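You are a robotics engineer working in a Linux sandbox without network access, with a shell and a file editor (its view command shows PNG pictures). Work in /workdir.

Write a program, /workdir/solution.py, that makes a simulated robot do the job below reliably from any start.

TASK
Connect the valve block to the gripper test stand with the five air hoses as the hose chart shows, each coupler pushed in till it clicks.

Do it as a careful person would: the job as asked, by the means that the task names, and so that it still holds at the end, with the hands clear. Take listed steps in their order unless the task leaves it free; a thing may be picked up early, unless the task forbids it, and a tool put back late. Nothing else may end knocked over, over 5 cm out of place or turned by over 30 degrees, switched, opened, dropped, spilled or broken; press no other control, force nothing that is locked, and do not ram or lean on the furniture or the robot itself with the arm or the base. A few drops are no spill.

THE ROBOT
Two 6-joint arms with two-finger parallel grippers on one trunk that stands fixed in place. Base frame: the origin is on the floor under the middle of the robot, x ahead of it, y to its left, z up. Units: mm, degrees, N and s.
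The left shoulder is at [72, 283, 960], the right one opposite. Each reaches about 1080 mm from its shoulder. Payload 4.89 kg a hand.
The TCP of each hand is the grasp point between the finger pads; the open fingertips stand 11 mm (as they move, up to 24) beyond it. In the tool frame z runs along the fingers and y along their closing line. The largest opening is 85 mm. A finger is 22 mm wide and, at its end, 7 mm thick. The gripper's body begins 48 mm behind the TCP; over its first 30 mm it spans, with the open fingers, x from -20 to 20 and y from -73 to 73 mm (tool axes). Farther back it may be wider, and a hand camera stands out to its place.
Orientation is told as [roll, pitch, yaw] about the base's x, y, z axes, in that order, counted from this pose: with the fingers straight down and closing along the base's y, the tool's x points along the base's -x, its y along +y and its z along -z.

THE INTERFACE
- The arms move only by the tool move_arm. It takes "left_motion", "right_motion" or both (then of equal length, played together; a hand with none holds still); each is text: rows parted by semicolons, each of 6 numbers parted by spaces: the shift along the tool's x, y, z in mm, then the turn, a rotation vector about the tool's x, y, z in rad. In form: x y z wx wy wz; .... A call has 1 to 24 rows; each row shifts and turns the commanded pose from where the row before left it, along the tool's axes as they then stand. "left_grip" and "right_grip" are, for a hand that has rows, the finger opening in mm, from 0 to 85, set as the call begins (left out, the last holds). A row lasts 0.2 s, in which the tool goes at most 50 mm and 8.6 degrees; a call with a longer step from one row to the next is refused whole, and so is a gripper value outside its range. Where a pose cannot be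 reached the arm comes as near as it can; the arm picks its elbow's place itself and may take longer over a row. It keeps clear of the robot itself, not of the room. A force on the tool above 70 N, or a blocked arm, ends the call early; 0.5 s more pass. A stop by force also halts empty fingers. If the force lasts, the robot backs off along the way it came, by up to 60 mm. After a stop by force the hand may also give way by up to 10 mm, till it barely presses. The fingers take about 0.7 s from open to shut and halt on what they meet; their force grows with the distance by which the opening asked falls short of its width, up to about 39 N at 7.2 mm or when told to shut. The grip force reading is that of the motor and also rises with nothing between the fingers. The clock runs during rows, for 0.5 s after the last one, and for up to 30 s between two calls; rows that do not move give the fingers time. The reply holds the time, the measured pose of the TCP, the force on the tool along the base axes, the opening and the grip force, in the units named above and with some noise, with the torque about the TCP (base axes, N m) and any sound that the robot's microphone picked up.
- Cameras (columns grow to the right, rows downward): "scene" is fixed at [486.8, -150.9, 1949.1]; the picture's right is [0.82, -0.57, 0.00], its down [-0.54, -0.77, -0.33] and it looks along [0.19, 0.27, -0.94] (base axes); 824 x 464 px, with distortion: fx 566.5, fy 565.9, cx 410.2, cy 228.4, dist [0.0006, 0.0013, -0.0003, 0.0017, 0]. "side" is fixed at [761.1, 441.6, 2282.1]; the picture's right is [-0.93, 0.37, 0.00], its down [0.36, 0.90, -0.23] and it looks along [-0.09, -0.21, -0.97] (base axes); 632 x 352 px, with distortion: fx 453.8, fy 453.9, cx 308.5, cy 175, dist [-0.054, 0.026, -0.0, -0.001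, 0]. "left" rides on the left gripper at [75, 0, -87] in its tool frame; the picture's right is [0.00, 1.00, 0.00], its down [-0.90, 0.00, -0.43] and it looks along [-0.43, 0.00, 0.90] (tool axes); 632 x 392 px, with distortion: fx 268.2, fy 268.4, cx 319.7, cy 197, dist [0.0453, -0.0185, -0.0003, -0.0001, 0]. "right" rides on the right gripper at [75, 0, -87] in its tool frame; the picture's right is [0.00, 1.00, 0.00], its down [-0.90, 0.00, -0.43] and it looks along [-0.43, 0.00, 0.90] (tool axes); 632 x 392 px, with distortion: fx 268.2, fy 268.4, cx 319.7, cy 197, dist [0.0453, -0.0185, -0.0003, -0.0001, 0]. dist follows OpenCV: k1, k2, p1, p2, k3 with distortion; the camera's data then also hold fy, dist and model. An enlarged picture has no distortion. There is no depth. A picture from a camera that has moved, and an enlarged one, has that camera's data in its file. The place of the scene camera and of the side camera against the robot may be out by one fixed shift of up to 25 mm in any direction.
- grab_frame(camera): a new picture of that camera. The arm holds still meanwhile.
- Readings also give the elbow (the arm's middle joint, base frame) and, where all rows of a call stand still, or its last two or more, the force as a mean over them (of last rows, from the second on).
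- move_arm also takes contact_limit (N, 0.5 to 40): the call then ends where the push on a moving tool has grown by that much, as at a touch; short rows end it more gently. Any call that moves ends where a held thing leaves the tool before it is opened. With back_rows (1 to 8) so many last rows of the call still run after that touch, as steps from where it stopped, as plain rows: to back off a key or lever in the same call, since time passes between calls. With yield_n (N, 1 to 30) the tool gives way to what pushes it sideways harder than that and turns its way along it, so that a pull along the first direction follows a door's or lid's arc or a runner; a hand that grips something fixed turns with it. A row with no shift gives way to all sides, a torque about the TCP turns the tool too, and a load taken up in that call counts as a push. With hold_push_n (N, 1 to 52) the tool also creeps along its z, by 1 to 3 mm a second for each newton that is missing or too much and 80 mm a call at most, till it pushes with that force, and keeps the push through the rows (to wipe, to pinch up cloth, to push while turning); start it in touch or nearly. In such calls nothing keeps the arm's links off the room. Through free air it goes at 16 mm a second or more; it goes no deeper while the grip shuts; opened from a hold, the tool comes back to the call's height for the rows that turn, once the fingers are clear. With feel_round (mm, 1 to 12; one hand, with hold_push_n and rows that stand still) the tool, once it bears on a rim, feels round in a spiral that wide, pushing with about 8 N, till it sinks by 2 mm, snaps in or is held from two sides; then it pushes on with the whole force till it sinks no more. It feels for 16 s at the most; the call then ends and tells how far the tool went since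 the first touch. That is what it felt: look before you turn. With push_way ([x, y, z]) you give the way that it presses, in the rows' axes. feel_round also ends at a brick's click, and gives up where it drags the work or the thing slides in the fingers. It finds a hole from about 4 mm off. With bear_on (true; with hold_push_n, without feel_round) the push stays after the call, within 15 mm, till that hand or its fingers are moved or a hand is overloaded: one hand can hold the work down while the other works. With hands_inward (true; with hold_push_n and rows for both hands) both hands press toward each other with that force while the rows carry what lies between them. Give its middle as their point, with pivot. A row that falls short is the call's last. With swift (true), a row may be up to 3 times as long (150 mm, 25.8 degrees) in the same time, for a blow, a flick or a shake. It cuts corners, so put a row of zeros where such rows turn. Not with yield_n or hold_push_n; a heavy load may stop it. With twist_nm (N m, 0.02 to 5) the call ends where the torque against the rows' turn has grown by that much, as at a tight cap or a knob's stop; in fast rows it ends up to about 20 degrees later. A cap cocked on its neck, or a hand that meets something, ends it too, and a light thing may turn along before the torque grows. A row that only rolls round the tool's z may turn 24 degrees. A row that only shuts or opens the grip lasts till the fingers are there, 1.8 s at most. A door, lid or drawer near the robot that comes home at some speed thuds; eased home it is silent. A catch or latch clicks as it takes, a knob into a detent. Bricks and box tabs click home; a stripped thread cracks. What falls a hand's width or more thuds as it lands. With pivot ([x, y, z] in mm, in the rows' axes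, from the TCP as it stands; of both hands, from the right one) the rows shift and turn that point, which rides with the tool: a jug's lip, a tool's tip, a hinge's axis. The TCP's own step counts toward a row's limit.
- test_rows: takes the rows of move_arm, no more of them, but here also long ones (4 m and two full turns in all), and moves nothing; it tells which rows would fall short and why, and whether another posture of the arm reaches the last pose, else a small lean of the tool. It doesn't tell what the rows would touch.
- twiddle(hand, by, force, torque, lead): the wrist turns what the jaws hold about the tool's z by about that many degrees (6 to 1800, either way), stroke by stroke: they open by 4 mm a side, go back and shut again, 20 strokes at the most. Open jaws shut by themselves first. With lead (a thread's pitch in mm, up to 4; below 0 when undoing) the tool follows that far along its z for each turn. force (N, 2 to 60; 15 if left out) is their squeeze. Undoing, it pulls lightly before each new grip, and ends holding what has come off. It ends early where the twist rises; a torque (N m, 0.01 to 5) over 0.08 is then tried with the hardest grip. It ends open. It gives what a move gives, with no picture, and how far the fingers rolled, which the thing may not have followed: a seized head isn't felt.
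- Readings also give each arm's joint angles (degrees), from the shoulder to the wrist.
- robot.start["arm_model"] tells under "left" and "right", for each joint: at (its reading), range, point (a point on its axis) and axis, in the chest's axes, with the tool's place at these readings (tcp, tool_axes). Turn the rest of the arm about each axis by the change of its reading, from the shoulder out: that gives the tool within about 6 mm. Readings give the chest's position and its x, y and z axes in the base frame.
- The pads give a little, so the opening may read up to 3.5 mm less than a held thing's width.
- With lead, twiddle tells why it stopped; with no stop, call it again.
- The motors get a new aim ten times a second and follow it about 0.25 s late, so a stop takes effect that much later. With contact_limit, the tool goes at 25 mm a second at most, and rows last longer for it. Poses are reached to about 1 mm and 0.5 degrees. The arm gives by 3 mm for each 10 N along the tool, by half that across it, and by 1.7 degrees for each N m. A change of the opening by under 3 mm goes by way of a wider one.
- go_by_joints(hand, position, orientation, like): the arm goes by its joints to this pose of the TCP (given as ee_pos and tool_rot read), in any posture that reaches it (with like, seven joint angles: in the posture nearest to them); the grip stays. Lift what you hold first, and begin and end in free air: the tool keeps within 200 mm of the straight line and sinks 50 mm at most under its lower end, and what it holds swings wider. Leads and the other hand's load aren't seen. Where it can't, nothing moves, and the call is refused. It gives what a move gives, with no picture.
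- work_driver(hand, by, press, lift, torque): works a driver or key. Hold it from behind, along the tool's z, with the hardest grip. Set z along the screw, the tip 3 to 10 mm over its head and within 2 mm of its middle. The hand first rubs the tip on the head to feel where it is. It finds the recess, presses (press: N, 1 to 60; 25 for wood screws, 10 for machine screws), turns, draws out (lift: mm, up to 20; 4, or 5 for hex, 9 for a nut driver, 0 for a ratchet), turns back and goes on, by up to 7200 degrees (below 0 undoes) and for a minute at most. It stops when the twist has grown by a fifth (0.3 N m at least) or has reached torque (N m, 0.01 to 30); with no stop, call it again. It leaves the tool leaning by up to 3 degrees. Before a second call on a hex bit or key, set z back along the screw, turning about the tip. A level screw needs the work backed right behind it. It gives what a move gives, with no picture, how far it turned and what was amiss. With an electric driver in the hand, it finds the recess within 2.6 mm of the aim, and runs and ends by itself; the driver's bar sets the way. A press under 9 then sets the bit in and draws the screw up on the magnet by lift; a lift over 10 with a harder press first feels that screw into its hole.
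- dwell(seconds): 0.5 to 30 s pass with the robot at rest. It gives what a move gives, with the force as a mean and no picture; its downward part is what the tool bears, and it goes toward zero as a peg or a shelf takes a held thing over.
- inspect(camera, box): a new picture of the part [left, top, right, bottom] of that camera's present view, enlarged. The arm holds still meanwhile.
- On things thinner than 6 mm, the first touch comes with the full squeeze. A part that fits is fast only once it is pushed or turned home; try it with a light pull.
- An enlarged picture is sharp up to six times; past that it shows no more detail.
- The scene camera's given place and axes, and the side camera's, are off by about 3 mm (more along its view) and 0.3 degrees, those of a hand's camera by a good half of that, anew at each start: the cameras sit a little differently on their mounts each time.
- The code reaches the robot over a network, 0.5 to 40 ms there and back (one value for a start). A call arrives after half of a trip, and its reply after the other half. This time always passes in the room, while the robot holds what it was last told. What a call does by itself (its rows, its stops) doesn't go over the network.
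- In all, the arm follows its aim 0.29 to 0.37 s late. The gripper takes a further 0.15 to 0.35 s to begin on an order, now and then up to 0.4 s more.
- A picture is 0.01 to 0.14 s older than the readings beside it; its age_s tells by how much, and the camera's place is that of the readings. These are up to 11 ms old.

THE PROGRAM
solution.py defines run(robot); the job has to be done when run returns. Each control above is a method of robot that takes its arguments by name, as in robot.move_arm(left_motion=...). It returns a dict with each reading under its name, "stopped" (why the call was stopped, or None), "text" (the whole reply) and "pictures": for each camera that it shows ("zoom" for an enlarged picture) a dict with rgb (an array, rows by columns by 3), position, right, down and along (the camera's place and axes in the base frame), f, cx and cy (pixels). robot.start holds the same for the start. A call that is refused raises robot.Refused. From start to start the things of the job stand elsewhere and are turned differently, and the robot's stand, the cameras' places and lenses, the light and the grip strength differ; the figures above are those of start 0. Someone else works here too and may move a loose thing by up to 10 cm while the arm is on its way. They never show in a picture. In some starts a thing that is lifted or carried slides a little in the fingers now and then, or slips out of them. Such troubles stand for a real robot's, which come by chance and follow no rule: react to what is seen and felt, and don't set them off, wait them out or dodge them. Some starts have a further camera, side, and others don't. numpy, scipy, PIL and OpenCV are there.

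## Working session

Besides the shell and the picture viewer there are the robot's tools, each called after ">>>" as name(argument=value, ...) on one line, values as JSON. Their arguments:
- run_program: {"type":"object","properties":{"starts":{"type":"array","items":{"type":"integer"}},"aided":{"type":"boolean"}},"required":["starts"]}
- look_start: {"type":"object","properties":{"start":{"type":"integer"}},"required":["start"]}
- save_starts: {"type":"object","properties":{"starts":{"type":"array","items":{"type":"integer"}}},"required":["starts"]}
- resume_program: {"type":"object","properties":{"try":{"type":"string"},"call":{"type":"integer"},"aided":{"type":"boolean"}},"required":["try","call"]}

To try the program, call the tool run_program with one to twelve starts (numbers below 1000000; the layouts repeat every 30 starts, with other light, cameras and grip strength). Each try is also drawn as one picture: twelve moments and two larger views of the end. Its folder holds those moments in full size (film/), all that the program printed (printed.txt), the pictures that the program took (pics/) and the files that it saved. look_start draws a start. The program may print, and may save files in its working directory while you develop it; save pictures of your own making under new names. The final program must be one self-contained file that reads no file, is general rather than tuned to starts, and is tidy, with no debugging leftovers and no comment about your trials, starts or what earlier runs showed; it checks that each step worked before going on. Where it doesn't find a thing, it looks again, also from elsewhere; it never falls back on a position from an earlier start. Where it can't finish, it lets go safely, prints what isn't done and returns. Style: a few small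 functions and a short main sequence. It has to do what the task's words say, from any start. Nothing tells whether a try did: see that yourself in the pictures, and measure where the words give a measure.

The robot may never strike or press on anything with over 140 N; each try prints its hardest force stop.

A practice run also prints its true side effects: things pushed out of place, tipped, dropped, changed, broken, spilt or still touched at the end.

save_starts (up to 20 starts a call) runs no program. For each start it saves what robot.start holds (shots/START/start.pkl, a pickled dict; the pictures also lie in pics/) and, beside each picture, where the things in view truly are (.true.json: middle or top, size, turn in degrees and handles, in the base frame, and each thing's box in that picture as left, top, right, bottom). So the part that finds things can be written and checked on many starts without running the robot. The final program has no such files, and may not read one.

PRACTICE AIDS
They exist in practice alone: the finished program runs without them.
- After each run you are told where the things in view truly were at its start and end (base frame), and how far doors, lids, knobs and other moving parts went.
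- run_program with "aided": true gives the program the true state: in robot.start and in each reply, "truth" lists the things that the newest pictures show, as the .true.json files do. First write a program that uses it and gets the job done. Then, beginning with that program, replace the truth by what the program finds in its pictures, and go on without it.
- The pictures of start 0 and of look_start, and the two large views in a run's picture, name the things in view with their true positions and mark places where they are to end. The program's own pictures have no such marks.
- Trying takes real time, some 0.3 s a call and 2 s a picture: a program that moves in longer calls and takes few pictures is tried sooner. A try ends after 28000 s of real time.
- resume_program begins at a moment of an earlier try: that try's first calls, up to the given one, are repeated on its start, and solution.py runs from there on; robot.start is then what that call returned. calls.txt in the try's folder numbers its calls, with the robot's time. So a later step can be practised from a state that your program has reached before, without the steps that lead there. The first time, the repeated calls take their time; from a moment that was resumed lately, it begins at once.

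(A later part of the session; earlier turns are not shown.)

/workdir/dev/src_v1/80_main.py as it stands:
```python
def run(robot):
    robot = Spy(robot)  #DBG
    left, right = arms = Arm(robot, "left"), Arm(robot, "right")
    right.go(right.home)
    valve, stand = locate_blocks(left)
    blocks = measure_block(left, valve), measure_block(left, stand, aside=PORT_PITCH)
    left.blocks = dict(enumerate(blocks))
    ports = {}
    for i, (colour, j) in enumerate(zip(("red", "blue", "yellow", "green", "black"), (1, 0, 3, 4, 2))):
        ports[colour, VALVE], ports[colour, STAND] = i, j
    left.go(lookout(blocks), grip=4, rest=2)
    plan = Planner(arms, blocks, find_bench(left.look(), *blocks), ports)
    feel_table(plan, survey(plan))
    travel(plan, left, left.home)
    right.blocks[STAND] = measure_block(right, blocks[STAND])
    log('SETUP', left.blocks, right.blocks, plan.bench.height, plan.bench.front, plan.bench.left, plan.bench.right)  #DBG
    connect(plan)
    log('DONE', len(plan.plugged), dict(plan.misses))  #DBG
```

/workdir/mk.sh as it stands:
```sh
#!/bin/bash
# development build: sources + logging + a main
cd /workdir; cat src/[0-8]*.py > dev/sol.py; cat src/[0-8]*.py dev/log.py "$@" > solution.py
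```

```bash
cd /workdir && cat src/60_work.py src/80_main.py
```

```text
# ---------------------------------------------------------------- looking round

MIDDLE_OF_PICTURE, HALVES_OF_PICTURE = (140, 90, 500, 313), [(0, 0, 330, 290), (302, 0, 632, 290)]
SIGHTS = [(0, 6), (-35, 20), (35, 20), (0, 40)]
LOOKOUTS = [(-155, -15, 325), (-120, 110, 330), (-150, -110, 310)]


def between(blocks):
    return (blocks[VALVE].middle + blocks[STAND].middle) / 2


def locate_blocks(arm):
    """Looks ahead, from several places if need be, till both blocks are found."""
    for x, y, z, pitch in [(600, 130, 1120, 45), (520, 130, 1150, 45), (620, 20, 1120, 50), (620, 240, 1120, 50)]:
        arm.go(np.array([x, y, z, 0, pitch, 0.0]), grip=85, rest=2)
        view = arm.look()
        blocks = find_blocks(view)
        if blocks:
            return [fit_block(block, sight_rings(view, block)) for block in blocks]
    raise Trouble("the valve block and the stand were not found")


def look_at_ports(arm, block):
    """Close views of a block's ports from four sides."""
    views = []
    for yaw, pitch in SIGHTS:
        arm.go(pose_at(block.middle - 8 * UP, CAMERA + 230 * CAMERA_WAY, block.yaw + yaw, pitch), grip=85, rest=2)
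        views.append(arm.look(MIDDLE_OF_PICTURE))
    return views


def calibrate(arm, blocks):
    """Learns the mounting error of the hand's camera; gives the blocks as measured, and their views."""
    views = [look_at_ports(arm, block) for block in blocks]
    sightings = [[seen for view in some for seen in sight_rings(view, block)] for some, block in zip(views, blocks)]
    if min(map(len, sightings)) < 10:
        raise Trouble(f"the {arm.name} hand does not see the ports")
    arm.mount, blocks = fit_mount(blocks, sightings)
    return blocks, [[view.remounted(arm.mount) for view in some] for some in views]


def look_at_chart(arm, blocks):
    """Reads the chart behind the blocks, from several places if need be."""
    for offset in [(-180, 0, 235), (-180, 70, 250), (-180, -70, 250), (-240, 0, 260)]:
        arm.go(pose_at(between(blocks) + offset, pitch=60), rest=2)
        with contextlib.suppress(Trouble):
            return read_chart(arm.look((140, 60, 500, 283)), chart_plane(blocks))
    raise Trouble("the hose chart could not be read")


def set_up(robot):
    """Measures the blocks and the bench, and reads from the chart which end goes into which port."""
    left, right = arms = Arm(robot, "left"), Arm(robot, "right")
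    right.go(right.home)
    blocks, views = calibrate(left, locate_blocks(left))
    labels = [list(read_labels(views[block], blocks[block], LABELS[block])) for block in (VALVE, STAND)]
    ports = {(colour, block): labels[block].index(texts[block])
             for colour, texts in look_at_chart(left, blocks).items() for block in (VALVE, STAND)}
    left.go(pose_at(between(blocks) + (-165, -15, 300), pitch=-5), grip=4, rest=2)
    bench = find_bench(left.look(), *blocks)
    left.go(left.home)
    calibrate(right, blocks[STAND:])
    log('SETUP', blocks, left.mount, right.mount, ports, bench.height, bench.front, bench.left, bench.right)  #DBG
    return Planner(arms, blocks, bench, ports)


def travel(plan, arm, goal, **options):
    """Takes a hand to goal by a free way, after sending the other one home."""
    for mover, pose in [(other, other.home) for other in plan.arms if other is not arm] + [(arm, goal)]:
        if mover is arm or np.abs(mover.aim - pose).max() > 10:
            way = mover.route(mover.aim, pose, plan.obstacles(mover))
            if way is None:
                raise Trouble(f"the {mover.name} hand has no free way")
            mover.go(*way, **(options if mover is arm else {}))


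def look_from(plan, pose, opening, *parts):
    """Enlarged parts of the view from pose, or from as near to it as a hand gets."""
    goals = {arm: arm.nearest(pose, plan.obstacles(arm)) for arm in plan.arms}
    arm = max(goals, key=lambda arm: goals[arm][0])
    travel(plan, arm, goals[arm], grip=opening, rest=2)
    return [arm.look(part) for part in parts]


def map_table(plan, views, low, high):
    for view, box in itertools.product(views, plan.fixtures() + [plan.seat(*key).box() for key in plan.plugged]):
        view.hide(box.corners())
    return Map(views, plan.bench, low, high)


def survey(plan, first):
    """Maps the table and notes the loose ends, from the first lookout and from more while one is not in sight."""
    bench, views = plan.bench, []
    for offset in np.roll(LOOKOUTS, -first, axis=0):
        views = look_from(plan, pose_at(between(plan.blocks) + offset, pitch=-5), 4, *HALVES_OF_PICTURE) + views
        plan.table = map_table(plan, views, (bench.front, bench.right), (bench.back, bench.left))
        plan.ends = [end for colour in COLOURS for end in loose_ends(plan, colour, views[0])]
        if sum(end.in_sight for end in plan.ends) + len(plan.plugged) == len(plan.ports):
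            return


def loose_ends(plan, colour, view):
    """The hose's ends that are not plugged in.  One that is out of sight is found by following the hose."""
    table, blocks = plan.table, [block for block in (VALVE, STAND) if (colour, block) not in plan.plugged]
    found = [(place, yaw, table.trace(colour, place + RELIEF_END * heading(yaw), yaw + 180), True)
             for place, yaw in (table.couplers(colour)[:len(blocks)] if blocks else [])]
    if len(found) == len(blocks) - 1:
        if found:
            hose = found[0][2]
        else:
            seat = plan.seat(colour, 1 - blocks[0])
            ray = seat.tail - view.position
            hose = table.trace(colour, view.position + ray * (table.origin[2] - view.position[2]) / ray[2], seat.yaw + 180)
        if len(hose) > 12:
            found.append((hose[-1], bearing(hose[-1] - hose[-5]), hose[::-1], False))
    if len(found) < len(blocks):
        return []
    found.sort(key=lambda end: -end[0][1])
    return [End(colour, block, place, wound(yaw, block), hose, in_sight)
            for block, (place, yaw, hose, in_sight) in zip(blocks, found)]


def is_seated(plan, seat, view):
    """Whether the view shows that coupler's rear end, as far as it stands out against the table, in its place."""
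    ports = Map([view], plan.bench, seat.middle - 60, seat.middle + 60, PORT_HEIGHT)
    hidden = PORT_HEIGHT * (seat.middle[0] + COLLAR_FRONT - view.position[0]) / (view.position[2] - plan.bench.height)
    likeness, middle, _ = ports.fit_coupler(seat.colour, seat.middle, [seat.yaw], 6, int(COLLAR_FRONT - hidden) - 3)
    log('   seated', seat.key, round(likeness, 2), middle - seat.middle, int(COLLAR_FRONT - hidden) - 3)  #DBG
    return likeness > 0.55 and np.linalg.norm(middle - seat.middle) < 4.5


def check_ports(plan):
    """Looks down on the couplers that clicked, and strikes off those that no longer sit in their ports."""
    for index, block in enumerate(plan.blocks):
        view, = look_from(plan, pose_at(block.middle + (-85, 0, 200), CAMERA), 85, MIDDLE_OF_PICTURE)
        view.hide(block.boxes()[0].corners())
        plan.plugged -= {key for key in plan.plugged if key[1] == index and not is_seated(plan, plan.seat(*key), view)}


# ---------------------------------------------------------------- handling

MOST_MOVES = 60


def look_closer(plan, grasp):
    """The grasp as corrected by a picture from right above it."""
    table = map_table(plan, [grasp.arm.look()], grasp.place - 90, grasp.place + 90)
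    if grasp.on_hose:
        fit, place, yaw = table.fit_hose(grasp.end.colour, grasp.place, grasp.yaw)
        found = [(place, yaw)] if fit > 0.3 else []
    else:
        found = [(middle - grasp.behind * heading(yaw), yaw) for middle, yaw in table.couplers(grasp.end.colour)]
    for place, yaw in found:
        closer = replace(grasp, place=place, yaw=grasp.yaw + wrap(yaw - grasp.yaw))
        if np.linalg.norm(place - grasp.place) < 30: log('   closer', place, round(yaw), 'was', grasp.place, round(grasp.yaw), 'room', closer.finger_room(table) - grasp.room_needed, 'was', grasp.finger_room(plan.table) - grasp.room_needed, 'reach', plan.can_reach(closer))  #DBG
        if (np.linalg.norm(place - grasp.place) < 20 and abs(closer.yaw - grasp.yaw) < 30
                and closer.finger_room(table) >= closer.room_needed and plan.can_reach(closer)):
            return closer
    raise Trouble("it does not lie as expected")


def holds_coupler(arm):
    return 10.5 < arm.width < 15.5


def pick_up(plan, grasp):
    """Sets the fingertips on the table round the end and grips it; gives the grasp as it was made."""
    arm = grasp.arm
    travel(plan, arm, shifted(grasp.pose(), HOVER * UP), grip=grasp.opening, rest=2)
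    grasp = look_closer(plan, grasp)
    pose = grasp.pose()
    arm.go(shifted(pose, HOVER * UP), shifted(pose, 18 * UP), pace=25)
    arm.bring((0, 0, 0), pose[:3] + 15 * UP, 1.0)
    arm.move(shifted(arm.aim, -18 * UP), pace=1.8, contact_limit=3)
    log('   down', arm.pose - pose)  #DBG
    if arm.pose[2] > pose[2] + 2.5:
        raise Trouble("the fingers met something")
    arm.grip(0)
    if not (1 < arm.width < 5.5 if grasp.on_hose else holds_coupler(arm)):
        raise Trouble(f"the fingers shut to {arm.width} mm")
    return grasp


def lay_down(arm, *way, **options):
    """Follows the way, and the last of it gently, till what is held touches down."""
    arm.move(*way[:-1], shifted(way[-1], 8 * UP), **options)
    if arm.width < 1:
        raise Trouble("it slipped out of the fingers")
    arm.move(np.r_[arm.aim[:2], way[-1][2] + 1, arm.aim[3:]], pace=2.5, contact_limit=4)


def let_go(plan, arm):
    """Opens the fingers a little and rises clear of everything, giving way to a hose that clings to them."""
    if arm.width < OPENING - 2:
        arm.grip(OPENING if arm.width > 6 else HOSE_OPENING)
    boxes, lowest = plan.obstacles(arm, *plan.ends), plan.bench.height + FINGERTIP
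    away = -8 * AHEAD * (arm.pose[2] > lowest + 30)
    for _ in range(5):
        rise = (lowest + HOVER - arm.pose[2]) * UP
        way = shifted(arm.aim, away + 0.4 * rise), arm.nearest(shifted(arm.aim, away + rise), boxes)
        if rise[2] < 20 or not arm.move(*way, pace=5, contact_limit=4):
            return
        log('   clings', arm.force)  #DBG
        slack, away = shifted(arm.aim, 20 * heading(bearing(arm.force))), np.zeros(3)
        if arm.can_follow([arm.aim, slack], boxes):
            arm.move(slack, pace=5, contact_limit=6)


def push_home(arm, tip, port, inward):
    """Pushes the pin into the port, feeling round for it if it meets the rim; tells whether it clicked."""
    def depth():
        return (arm.place_of(tip) - port) @ inward

    arm.heard.discard("snap")
    arm.bring(tip, port - 4 * inward, 0.6)
    log('   before', arm.place_of(tip) - port)  #DBG
    arm.move(shifted(arm.aim, 20 * inward), pace=1.2, contact_limit=14, rest=2)
    log('   pushed', arm.place_of(tip) - port, arm.heard)  #DBG
    if "snap" not in arm.heard and depth() < 4 and holds_coupler(arm):
        way = inward @ tool(*arm.pose[3:])
        arm.play(np.zeros((2, 6)), hold_push_n=20, feel_round=5, push_way=way.round(4).tolist())
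        arm.aim = arm.pose
        log('   felt', arm.place_of(tip) - port, arm.heard)  #DBG
    if "snap" not in arm.heard and depth() > 3 and holds_coupler(arm):
        arm.move(shifted(arm.aim, (20 - depth()) * inward), pace=1.2, contact_limit=24, rest=2)
        log('   pushed on', arm.place_of(tip) - port, arm.heard)  #DBG
    return "snap" in arm.heard


def plug_in(plan, grasp):
    """Takes the gripped coupler into its port; if it does not click, lays it back where it was."""
    arm, seat, lift = grasp.arm, plan.seat(*grasp.end.key), plan.lift(grasp)
    tip, inward = grasp.tip(arm.pose), heading(seat.yaw)
    arm.look((255, 195, 385, 300))  #DBG
    poses = plan.approach(grasp, tip)
    if poses and not arm.move(*lift[1:], poses[0], pace=22, rest=2) and holds_coupler(arm):
        arm.look((255, 195, 385, 300))  #DBG
        arm.go(shifted(poses[1], -4 * inward), pace=20)
        if push_home(arm, tip, seat.middle + COLLAR_FRONT * inward, inward):
            plan.plugged.add(seat.key)
            return
        arm.move(shifted(arm.aim, -18 * inward), poses[0], pace=10)
        arm.look((255, 195, 385, 300))  #DBG
    if poses and holds_coupler(arm):
        lay_down(arm, *lift[::-1], pace=22)
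    raise Trouble("the coupler did not get into its port")


def carry_out(plan, move):
    """Makes a move, and ends with the hand open and clear whatever comes of it."""
    arm = move.grasp.arm
    try:
        plan.failed_grips.append(move.grasp.place)
        grasp = pick_up(plan, move.grasp)
        plan.failed_grips.clear()
        if move.release is None:
            plug_in(plan, grasp)
        else:
            plan.shifts[grasp.end.key] += 1
            gently = dict(pace=5, contact_limit=6) if grasp.on_hose else dict(pace=22)
            lay_down(arm, *plan.delivery(replace(move, grasp=grasp)), **gently)
    except Trouble:
        log('TROUBLE', __import__('sys').exc_info()[1])  #DBG
        plan.misses[move.grasp.end.key] += 1
    let_go(plan, arm)


def all_seated(plan):
    """Whether the job is done; the ports are looked at when it seems so, or when something was heard to pop."""
    if len(plan.plugged) == len(plan.ports) or any("pop" in arm.heard for arm in plan.arms):
        for arm in plan.arms:
            arm.heard.clear()
        check_ports(plan)
    return len(plan.plugged) == len(plan.ports)


def connect(plan):
    """Looks and makes one move at a time, till all ten couplers are seen to sit in their ports."""
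    idle = 0
    for _ in range(MOST_MOVES):
        survey(plan, idle)
        log('ENDS', *[f'{e.colour}{e.block}:{e.middle[0]:.0f},{e.middle[1]:.0f},{e.yaw:.0f}' + '?' * (not e.in_sight) for e in plan.ends])  #DBG
        move = plan.choose()
        if move:
            g, r = move.grasp, move.release; log('MOVE', _, g.end.key, g.arm.name, g.place, round(g.yaw), 'behind', g.behind, g.pitch, g.roll, g.skew, 'to', r and (r.place, round(r.yaw), move.height))  #DBG
            idle = 0
            carry_out(plan, move)
        else:
            log('IDLE')  #DBG
            idle += 1
            plan.failed_grips.clear()
        if all_seated(plan):
            return
        if idle > len(LOOKOUTS):
            raise Trouble("no way was found to get at the remaining ends")
    raise Trouble("too many moves went wrong")


def run(robot):
    robot = Spy(robot)  #DBG
    try:
        plan = set_up(robot)
    except Trouble as trouble:
        print(f"No hose is connected: {trouble}.")
        return
    try:
        connect(plan)
        print("All five hoses are connected as the chart shows.")
    except Trouble as trouble:
        undone = [f"{colour} at the {BLOCK_NAMES[block]}" for colour, block in plan.ports.keys() - plan.plugged]
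        print(f"Stopped, as {trouble}.  Not plugged in: {', '.join(sorted(undone)) or 'none that is known'}.")
    with contextlib.suppress(Trouble):
        travel(plan, plan.arms[0], plan.arms[0].home)
    log('DONE', len(plan.plugged), dict(plan.misses))  #DBG
```

```bash
cd /workdir && cat src/35_chart.py && cat dev/t_sim.py && cat dev/t_reach.py && cat dev/sm.py && cat dev/log.py
```

```text
# ---------------------------------------------------------------- reading the chart and the labels

CHART_BEHIND, CHART_LEAN = 105.0, 17.0


def glyphs(ink):
    """The lettering in a picture of ink, cut out and brought to a standard size and contrast."""
    marks = ink > 0.5 * np.percentile(ink, 98)
    left, top, width, height = cv2.boundingRect(marks.astype(np.uint8))
    small = cv2.resize(ink[top:top + height + 1, left:left + width + 1], (48, 16), interpolation=cv2.INTER_AREA)
    small = cv2.GaussianBlur(small, (0, 0), 0.8)
    return unit((small - small.mean()).ravel() + 1e-6)


def lettered(text):
    page = Image.new("L", (320, 100))
    ImageDraw.Draw(page).text((10, 10), text, 255, ImageFont.load_default(64), stroke_width=2)
    return glyphs(np.asarray(page, np.float32))


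def likeness_to(texts, patch):
    """How much the lettering in a patch of picture is like each of the texts."""
    grey = cv2.GaussianBlur(patch.mean(2), (0, 0), 0.8)
    return np.array([lettered(text) for text in texts]) @ glyphs(np.abs(grey - np.median(grey[[0, -1]])))


def best_order(likeness):
    """For each of five signs the index of the text that it bears, each text used once."""
    signs, texts = optimize.linear_sum_assignment(likeness, maximize=True)
    log('   signs', texts, '\n', np.array2string(np.asarray(likeness), precision=2))  #DBG
    if np.asarray(likeness)[signs, texts].mean() < 0.4:
        raise Trouble("the lettering cannot be read")
    return texts


def read_labels(views, block, texts):
    """For each port the index of the text above it."""
    rows, half = [], min(19.5, 9.0 * len(texts[0]))
    for port in block.port(range(5)):
        places = grid(port, UP, np.arange(32.0, 13.5, -0.3), block.left, np.arange(half, -half, -0.3))
        best = sorted(views, key=lambda view: -view.sees(places).mean())[:2]
        rows.append(np.mean([likeness_to(texts, view.sample(places)) for view in best], axis=0))
    return best_order(rows)


def chart_plane(blocks):
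    """Places a mm apart on a plane that leans back behind the blocks as a chart on an easel does."""
    foot = (blocks[VALVE].middle + blocks[STAND].middle) / 2 + CHART_BEHIND * AHEAD
    return grid(foot, frame(pitch=-CHART_LEAN)[:, 2], np.arange(330.0, 20, -1), LEFT, np.arange(300.0, -300, -1))


def find_bars(view, places):
    """Left, top, width and height of the chart's five colour bars in places, from the top down."""
    rgb = view.sample(places)
    paper = cv2.morphologyEx(rgb.min(2), cv2.MORPH_CLOSE, np.ones((27, 3)))
    ink = cv2.morphologyEx(np.uint8((rgb.min(2) < 0.7 * paper) & view.sees(places)), cv2.MORPH_CLOSE, np.ones((1, 7)))
    stats = cv2.connectedComponentsWithStats(ink, connectivity=4)[2][1:]
    bars = [(left, top, width, height) for left, top, width, height, area in stats
            if 100 < width < 200 and 10 < height < 26 and area > 0.6 * width * height]
    for bar in bars:
        stack = [other for other in bars if abs(other[0] - bar[0]) < 12 and abs(other[2] - bar[2]) < 20]
        if len(stack) == 5:
            return sorted(stack, key=lambda other: other[1])
    raise Trouble("the hose chart was not found")


def read_chart(view, places):
    """For each hose colour the index of its valve's number and of its word on the stand."""
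    numbers, words, shades = [], [], []
    for left, top, width, height in find_bars(view, places):
        middle, half = places[top + height // 2, left + width // 2], width / 2
        up, rows = unit(places[0, 0] - places[1, 0]), np.arange(12.5, -12.6, -0.3)
        number, word = (grid(middle, up, rows, -LEFT, np.arange(first, last, 0.3))
                        for first, last in ((-half - 50, -half - 8), (half + 6, half + 68)))
        if not (view.sees(number).all() and view.sees(word).all()):
            raise Trouble("the hose chart is partly hidden")
        numbers.append(likeness_to(LABELS[VALVE], view.sample(number)))
        words.append(likeness_to(LABELS[STAND], view.sample(word)))
        bar = view.sample(places[top + 4:top + height - 4, left + 8:left + 28])
        shades.append(np.median(bar, axis=(0, 1)) / np.percentile(view.sample(number), 70, axis=(0, 1)))
    colours = [COLOURS[i] for i in name_colours(np.array(shades))]
    if len(set(colours)) < 5:
        raise Trouble("the chart's colours cannot be told apart")
    return dict(zip(colours, zip(best_order(numbers), best_order(words))))


# kinematic stand-in: real planner, routing and moves on a drawn table
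import sys,time; sys.path.insert(0,'dev')
from t_reach import *
import sol
rng=np.random.default_rng(0); sol.log=lambda *a:None
START=pickle.load(open('shots/0/start.pkl','rb'))
class Robot:
    Refused=KeyError; start=START
    def __init__(s): s.p={n:np.array(START[n+'_ee_pos'],float) for n in('left','right')}; s.R={n:tool() for n in s.p}; s.w=dict(left=85,right=85); s.shut=14
    def move_arm(s,**k):
        n='left' if 'left_motion' in k else 'right'; rows=np.array([r.split() for r in k[n+'_motion'].split(';')],float); assert len(rows)<=24
        text=''
        for r in rows:
            assert np.linalg.norm(r[:3])<=50 and np.degrees(np.linalg.norm(r[3:]))<=8.6
            s.p[n]=s.p[n]+s.R[n]@r[:3]; s.R[n]=s.R[n]@Rotation.from_rotvec(r[3:]).as_matrix()
        s.p[n]=s.p[n]+rng.normal(0,.4,3)
        if n+'_grip' in k: s.w[n]=k[n+'_grip'] or s.shut
        if k.get('contact_limit')==14: text='heard: snap'; s.p[n]-=(6,0,0)
        o=dict(stopped=None,text=text)
        for n in s.p: o.update({n+'_ee_pos':s.p[n],n+'_tool_rot':Rotation.from_matrix(s.R[n]*[-1,1,-1]).as_euler('xyz',degrees=True)+rng.normal(0,.2,3),n+'_gripper_width':s.w[n],n+'_ft_force':[0,0,0]})
        return o
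def drawn(plan,W):
    b=plan.bench; m=Map([],b,(b.front,b.right),(b.back,b.left)); m.seen=b.margin(m.places)>6
    for x in plan.fixtures(): m.seen&=x.distance(m.places)>2
    px=lambda p:np.round((p-m.origin)[...,1::-1]).astype(np.int32); ends=[]
    for c in COLOURS:
        e=[plan.seat(c,k) if (c,k) in plan.plugged else End(c,k,*W[c,k]) for k in(0,1)]; cv=hose_curve(*e); im=np.zeros(m.seen.shape,np.float32)
        d=np.r_[0,np.cumsum(np.linalg.norm(np.diff(cv,axis=0),axis=1))]; cv=np.stack([np.interp(np.arange(0,d[-1],5),d,cv[:,i]) for i in range(3)],1); cv[:,2]=m.origin[2]
        cv2.polylines(im,[px(cv)],False,1,3)
        for x,h in zip(e,(cv,cv[::-1])):
            cv2.fillConvexPoly(im,px(grid(x.middle,heading(x.yaw),np.array([-12,16.]),heading(x.yaw+90),np.array([-6,6.])).reshape(4,3)[[0,1,3,2]]),1)
            if x.key not in plan.plugged: x.hose=h; x.yaw=wound(x.yaw,x.block); x.in_sight=bool(m.at(m.seen.astype(np.float32),x.middle[None,None])[0,0]>.5); ends.append(x)
        m.layers[c]=im
    plan.table,plan.ends=m,ends
def one(s):
    T=truth.couplers(s); face=FACES[s]; plan=world(*face); R=Robot(); plan.arms=[Arm(R,'left'),Arm(R,'right')]
    for a in plan.arms: a.look=lambda *x:None; a.go(a.home)
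    for i,(c,j) in enumerate(zip(("red","blue","yellow","green","black"),(1,0,3,4,2))): plan.ports[c,0],plan.ports[c,1]=i,j
    W={}
    for c in COLOURS:
        for k,t in enumerate(sorted([t for t in T if t[0]==c],key=lambda t:-t[1][1])): W[c,k]=(np.r_[t[1][:2],plan.bench.height+6],t[2])
    if len(W)<10: return f'{s} incomplete'
    seq=['']
    def survey(plan,first): look_from(plan,pose_at(between(plan.blocks)+LOOKOUTS[first%3],pitch=-5),4); drawn(plan,W); seq[0]+='_'*(first>0)
    def check(plan):
        for b in plan.blocks: look_from(plan,pose_at(b.middle+(-85,0,200),CAMERA),85)
    def carry(plan,mv):
        g,r=mv.grasp,mv.release; R.shut=3 if g.on_hose else 14; miss=sum(plan.misses.values()); sol.log=lambda *a: a[0]=='TROUBLE' and seq.__setitem__(0,seq[0]+f'[{a[1]}]'); CO(plan,mv)
        seq[0]+=('P' if r is None else 'h' if g.on_hose else 's')+"'"*(g.arm.name=='right')
        if sum(plan.misses.values())>miss: return
        if r and g.on_hose:
            L=np.linalg.norm(r.place-g.place); W[g.end.key]=(r.place+g.behind*heading(r.yaw),r.yaw) if L>g.behind else (g.end.hose[int((L-20)/5)],bearing(g.end.hose[int((L-20)/5)-2]-g.end.hose[int((L-20)/5)+2]))
        elif r: W[g.end.key]=(r.place+g.behind*heading(r.yaw),r.yaw)
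        me=End(*g.end.key,*W[g.end.key]) if r else plan.seat(*g.end.key); o=plan.partner(g.end)
        if o.key not in plan.plugged and drag(me,o)>0:
            u=unit((me.tail-o.tail)*(1,1,0)); W[o.key]=(o.middle+u*drag(me,o),o.yaw+.5*wrap(bearing(-u)-o.yaw))
    sol.survey,sol.check_ports,sol.carry_out,sol.look_closer=survey,check,carry,lambda p,g:g
    try: connect(plan); travel(plan,plan.arms[0],plan.arms[0].home); end='ok'
    except Trouble as t: end=f'STOP {t} '+' '.join(f'{e.colour}{e.block}:{e.middle[0]-plan.blocks[0].middle[0]:.0f},{e.middle[1]:.0f},{e.yaw:.0f}' for e in plan.ends)
    return f'{s} {face} {seq[0]} {end}'
CO=sol.carry_out
def face_of(s):
    d=pickle.load(open('dev/faces.pk','rb')); return d[s]
if __name__=='__main__':
    FACES=pickle.load(open('dev/faces.pk','rb'))
    for s in map(int,sys.argv[1:]): t=time.time(); print(one(s),round(time.time()-t),flush=True)
import sys; sys.path.insert(0,'dev')
from t_map import *
run='012_start17'; f=view(run,1); bl0=[fit_block(b,sight_rings(f,b)) for b in find_blocks(f)]
bench0=find_bench(view(run,7),*bl0)
arms=[Arm(Fake(None),n) for n in ('left','right')]
def world(dx,dy):
    d=np.array([dx,dy,0.]); bl=[Block(b.middle+d,b.yaw) for b in bl0]
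    bench=Bench(bench0.height,bench0.front+dx,bench0.back+dx,bench0.right+dy,bench0.left+dy,[replace(x,origin=x.origin+d) for x in bench0.boxes])
    return Planner(arms,bl,bench,{})
def table(name,fn,arm=0):
    o=[]
    for dx in (0,50,100):
        for dy in (0,50,100):
            plan=world(dx,dy); pose=fn(plan); boxes=plan.obstacles(arms[arm])
            c=[arms[arm].clearance(pose[None],[x])[0] for x in boxes]; r=arms[arm].route(arms[arm].home,pose,boxes)
            o.append(f'{min(c):4.0f}/{int(np.argmin(c)):<2d}{len(r or [])}')
    print(f'{name:28s}',*o)
if __name__=='__main__':
  for off in LOOKOUTS+[(-165,-15,300),(-170,-15,320),(-180,-15,330),(-170,110,320),(-190,-100,300)]: table(f'look {off}',lambda p:pose_at(between(p.blocks)+off,pitch=-5))
  for b in (0,1):
    for s in SIGHTS: table(f'sight {b} {s}',lambda p:facing(p.blocks[b],*s))
  for s in SIGHTS: table(f'right sight {s}',lambda p:facing(p.blocks[1],*s),1)
  for off in [(-180, 0, 235), (-180, 70, 250), (-180, -70, 250), (-240, 0, 260)]: table(f'chart {off}',lambda p:pose_at(between(p.blocks)+off,pitch=60))
  for s in (0,1000,2001,30002): 
    d=pickle.load(open(f'shots/{s}/start.pkl','rb')); print(d['chest position'],d['arm_model']['left']['point'][0])
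# short summary of runs: sm.py 017
import sys,glob,re
for d in sorted(glob.glob(f'runs/{sys.argv[1]}_start*'),key=lambda d:int(d.split('start')[1])):
    L=open(d+'/log.txt').read().split('\n')
    moves=[l for l in L if l.startswith('MOVE')]
    kind=lambda l:'P' if 'to None' in l else ('s' if 'behind 2.0' in l else 'h')
    seq=''
    for l in L:
        if l.startswith('MOVE'): seq+=kind(l)
        elif l.startswith('TROUBLE'): seq+='!'
        elif l.startswith('IDLE'): seq+='_'
        elif l.startswith('   clings'): seq+='c'
        elif l.startswith('   felt'): seq+='f'
        elif l.startswith('   pushed on'): seq+='o'
        elif 'left the tool' in l: seq+='(slip)'
        elif 'heard' in l and 'pop' in l.partition('heard')[2]: seq+='(pop)'
        elif 'heard' in l and 'thud' in l.partition('heard')[2]: seq+='(thud)'
    tr=[l[8:] for l in L if l.startswith('TROUBLE')]
    seated=[float(re.search(r'\) (-?[\d.]+)',l).group(1)) for l in L if l.startswith('   seated')]
    print(d[5:],seq,'|',tr,'| seated',len(seated),min(seated,default=0),[l for l in L if l.startswith(('STOPPED','DONE'))],open(d+'/printed.txt').read()[-300:].strip())
# ---- development logging (not part of the final program)
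import pickle, os
np.set_printoptions(precision=1, suppress=True, linewidth=200)
LOG = open('log.txt', 'a')
def log(*a):
    print(*a, file=LOG, flush=True)
class Spy:
    def __init__(s, robot): s.r, s.start, s.Refused, s.n, s.k, s.last = robot, robot.start, robot.Refused, 0, 0, robot.start
    def __getattr__(s, name):
        def call(**kw):
            r = getattr(s.r, name)(**kw); s.k += 1
            if 'left_ee_pos' in r: s.last = r
            if 'truth' in r: s.truth = r['truth']
            if name in ('grab_frame', 'inspect'):
                s.n += 1; p = list(r['pictures'].values())[0]; side = kw['camera']
                d = {k: v for k, v in p.items() if k != 'rgb'}
                d.update(side=side, ee=s.last[side + '_ee_pos'], rot=s.last[side + '_tool_rot'], width=s.last[side + '_gripper_width'], truth=r.get('truth'), box=kw.get('box'),
                         png=cv2.imencode('.png', p['rgb'][..., ::-1])[1].tobytes())
                pickle.dump(d, open(f'p{s.n:03d}.pk', 'wb')); log(f'  [{s.k}] picture {s.n} {side} {kw.get("box")}')
            elif name == 'move_arm':
                side = 'left' if 'left_motion' in kw else 'right'
                extra = [l[:110] for l in r['text'].split('\n') if not l.startswith(('left_', 'right_', 'chest', 't:', 'left joints', 'right joints'))]
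                log(f'  [{s.k}] t={r["t"]:.0f} {side[0]} rows={kw[side + "_motion"].count(";") + 1}', {k: v for k, v in kw.items() if 'motion' not in k} or '', r[side + '_ee_pos'], r[side + '_tool_rot'],
                    'f', r.get(side + '_mean force', r[side + '_ft_force']), 'w', r[side + '_gripper_width'], r[side + '_gripper_force'], *extra)
            return r
        return call
```

```bash
cd /workdir && ./mk.sh && (python dev/t_sim.py 2 3 5 7 8 10 11 12 > /tmp/a.txt 2>&1 & python dev/t_sim.py 17 18 19 21 23 24 27 28 29 > /tmp/b.txt 2>&1; wait); cat /tmp/a.txt /tmp/b.txt
```

```text
2 (50, 50) PPPsPPPsPPsPP ok 9
3 (100, 0) PPsPPPPssPPsPP ok 12
5 (100, 0) PsPPsPPPsPPsPP ok 11
7 (100, 100) PPPsPPPsPPsPP ok 9
8 (100, 0) PPsPPPhPssPPhsPP ok 19
10 (50, 0) PPsPPPhPsPPhssPP ok 20
11 (100, 100) PPsPPPPsPPsPP ok 9
12 (100, 0) PsPPsPPPPPshPP ok 15
17 (0, 0) PsPPPPPsPPsPP ok 10
18 (100, 100) PPPPsPPsPPshPP ok 13
19 (0, 100) PPsPPPPssPPssPP ok 13
21 (50, 0) PPsPPPPsshPPsPP ok 19
23 (100, 0) PPPPPPs'sPPsPP ok 10
24 (100, 0) PPPsPPPsPPhssPP ok 18
27 (100, 0) PhPsPssPPPPPPP ok 11
28 (100, 100) sPsPPPPPPsPPP ok 9
29 (0, 100) PPhPPPPsPPsPP ok 9
```

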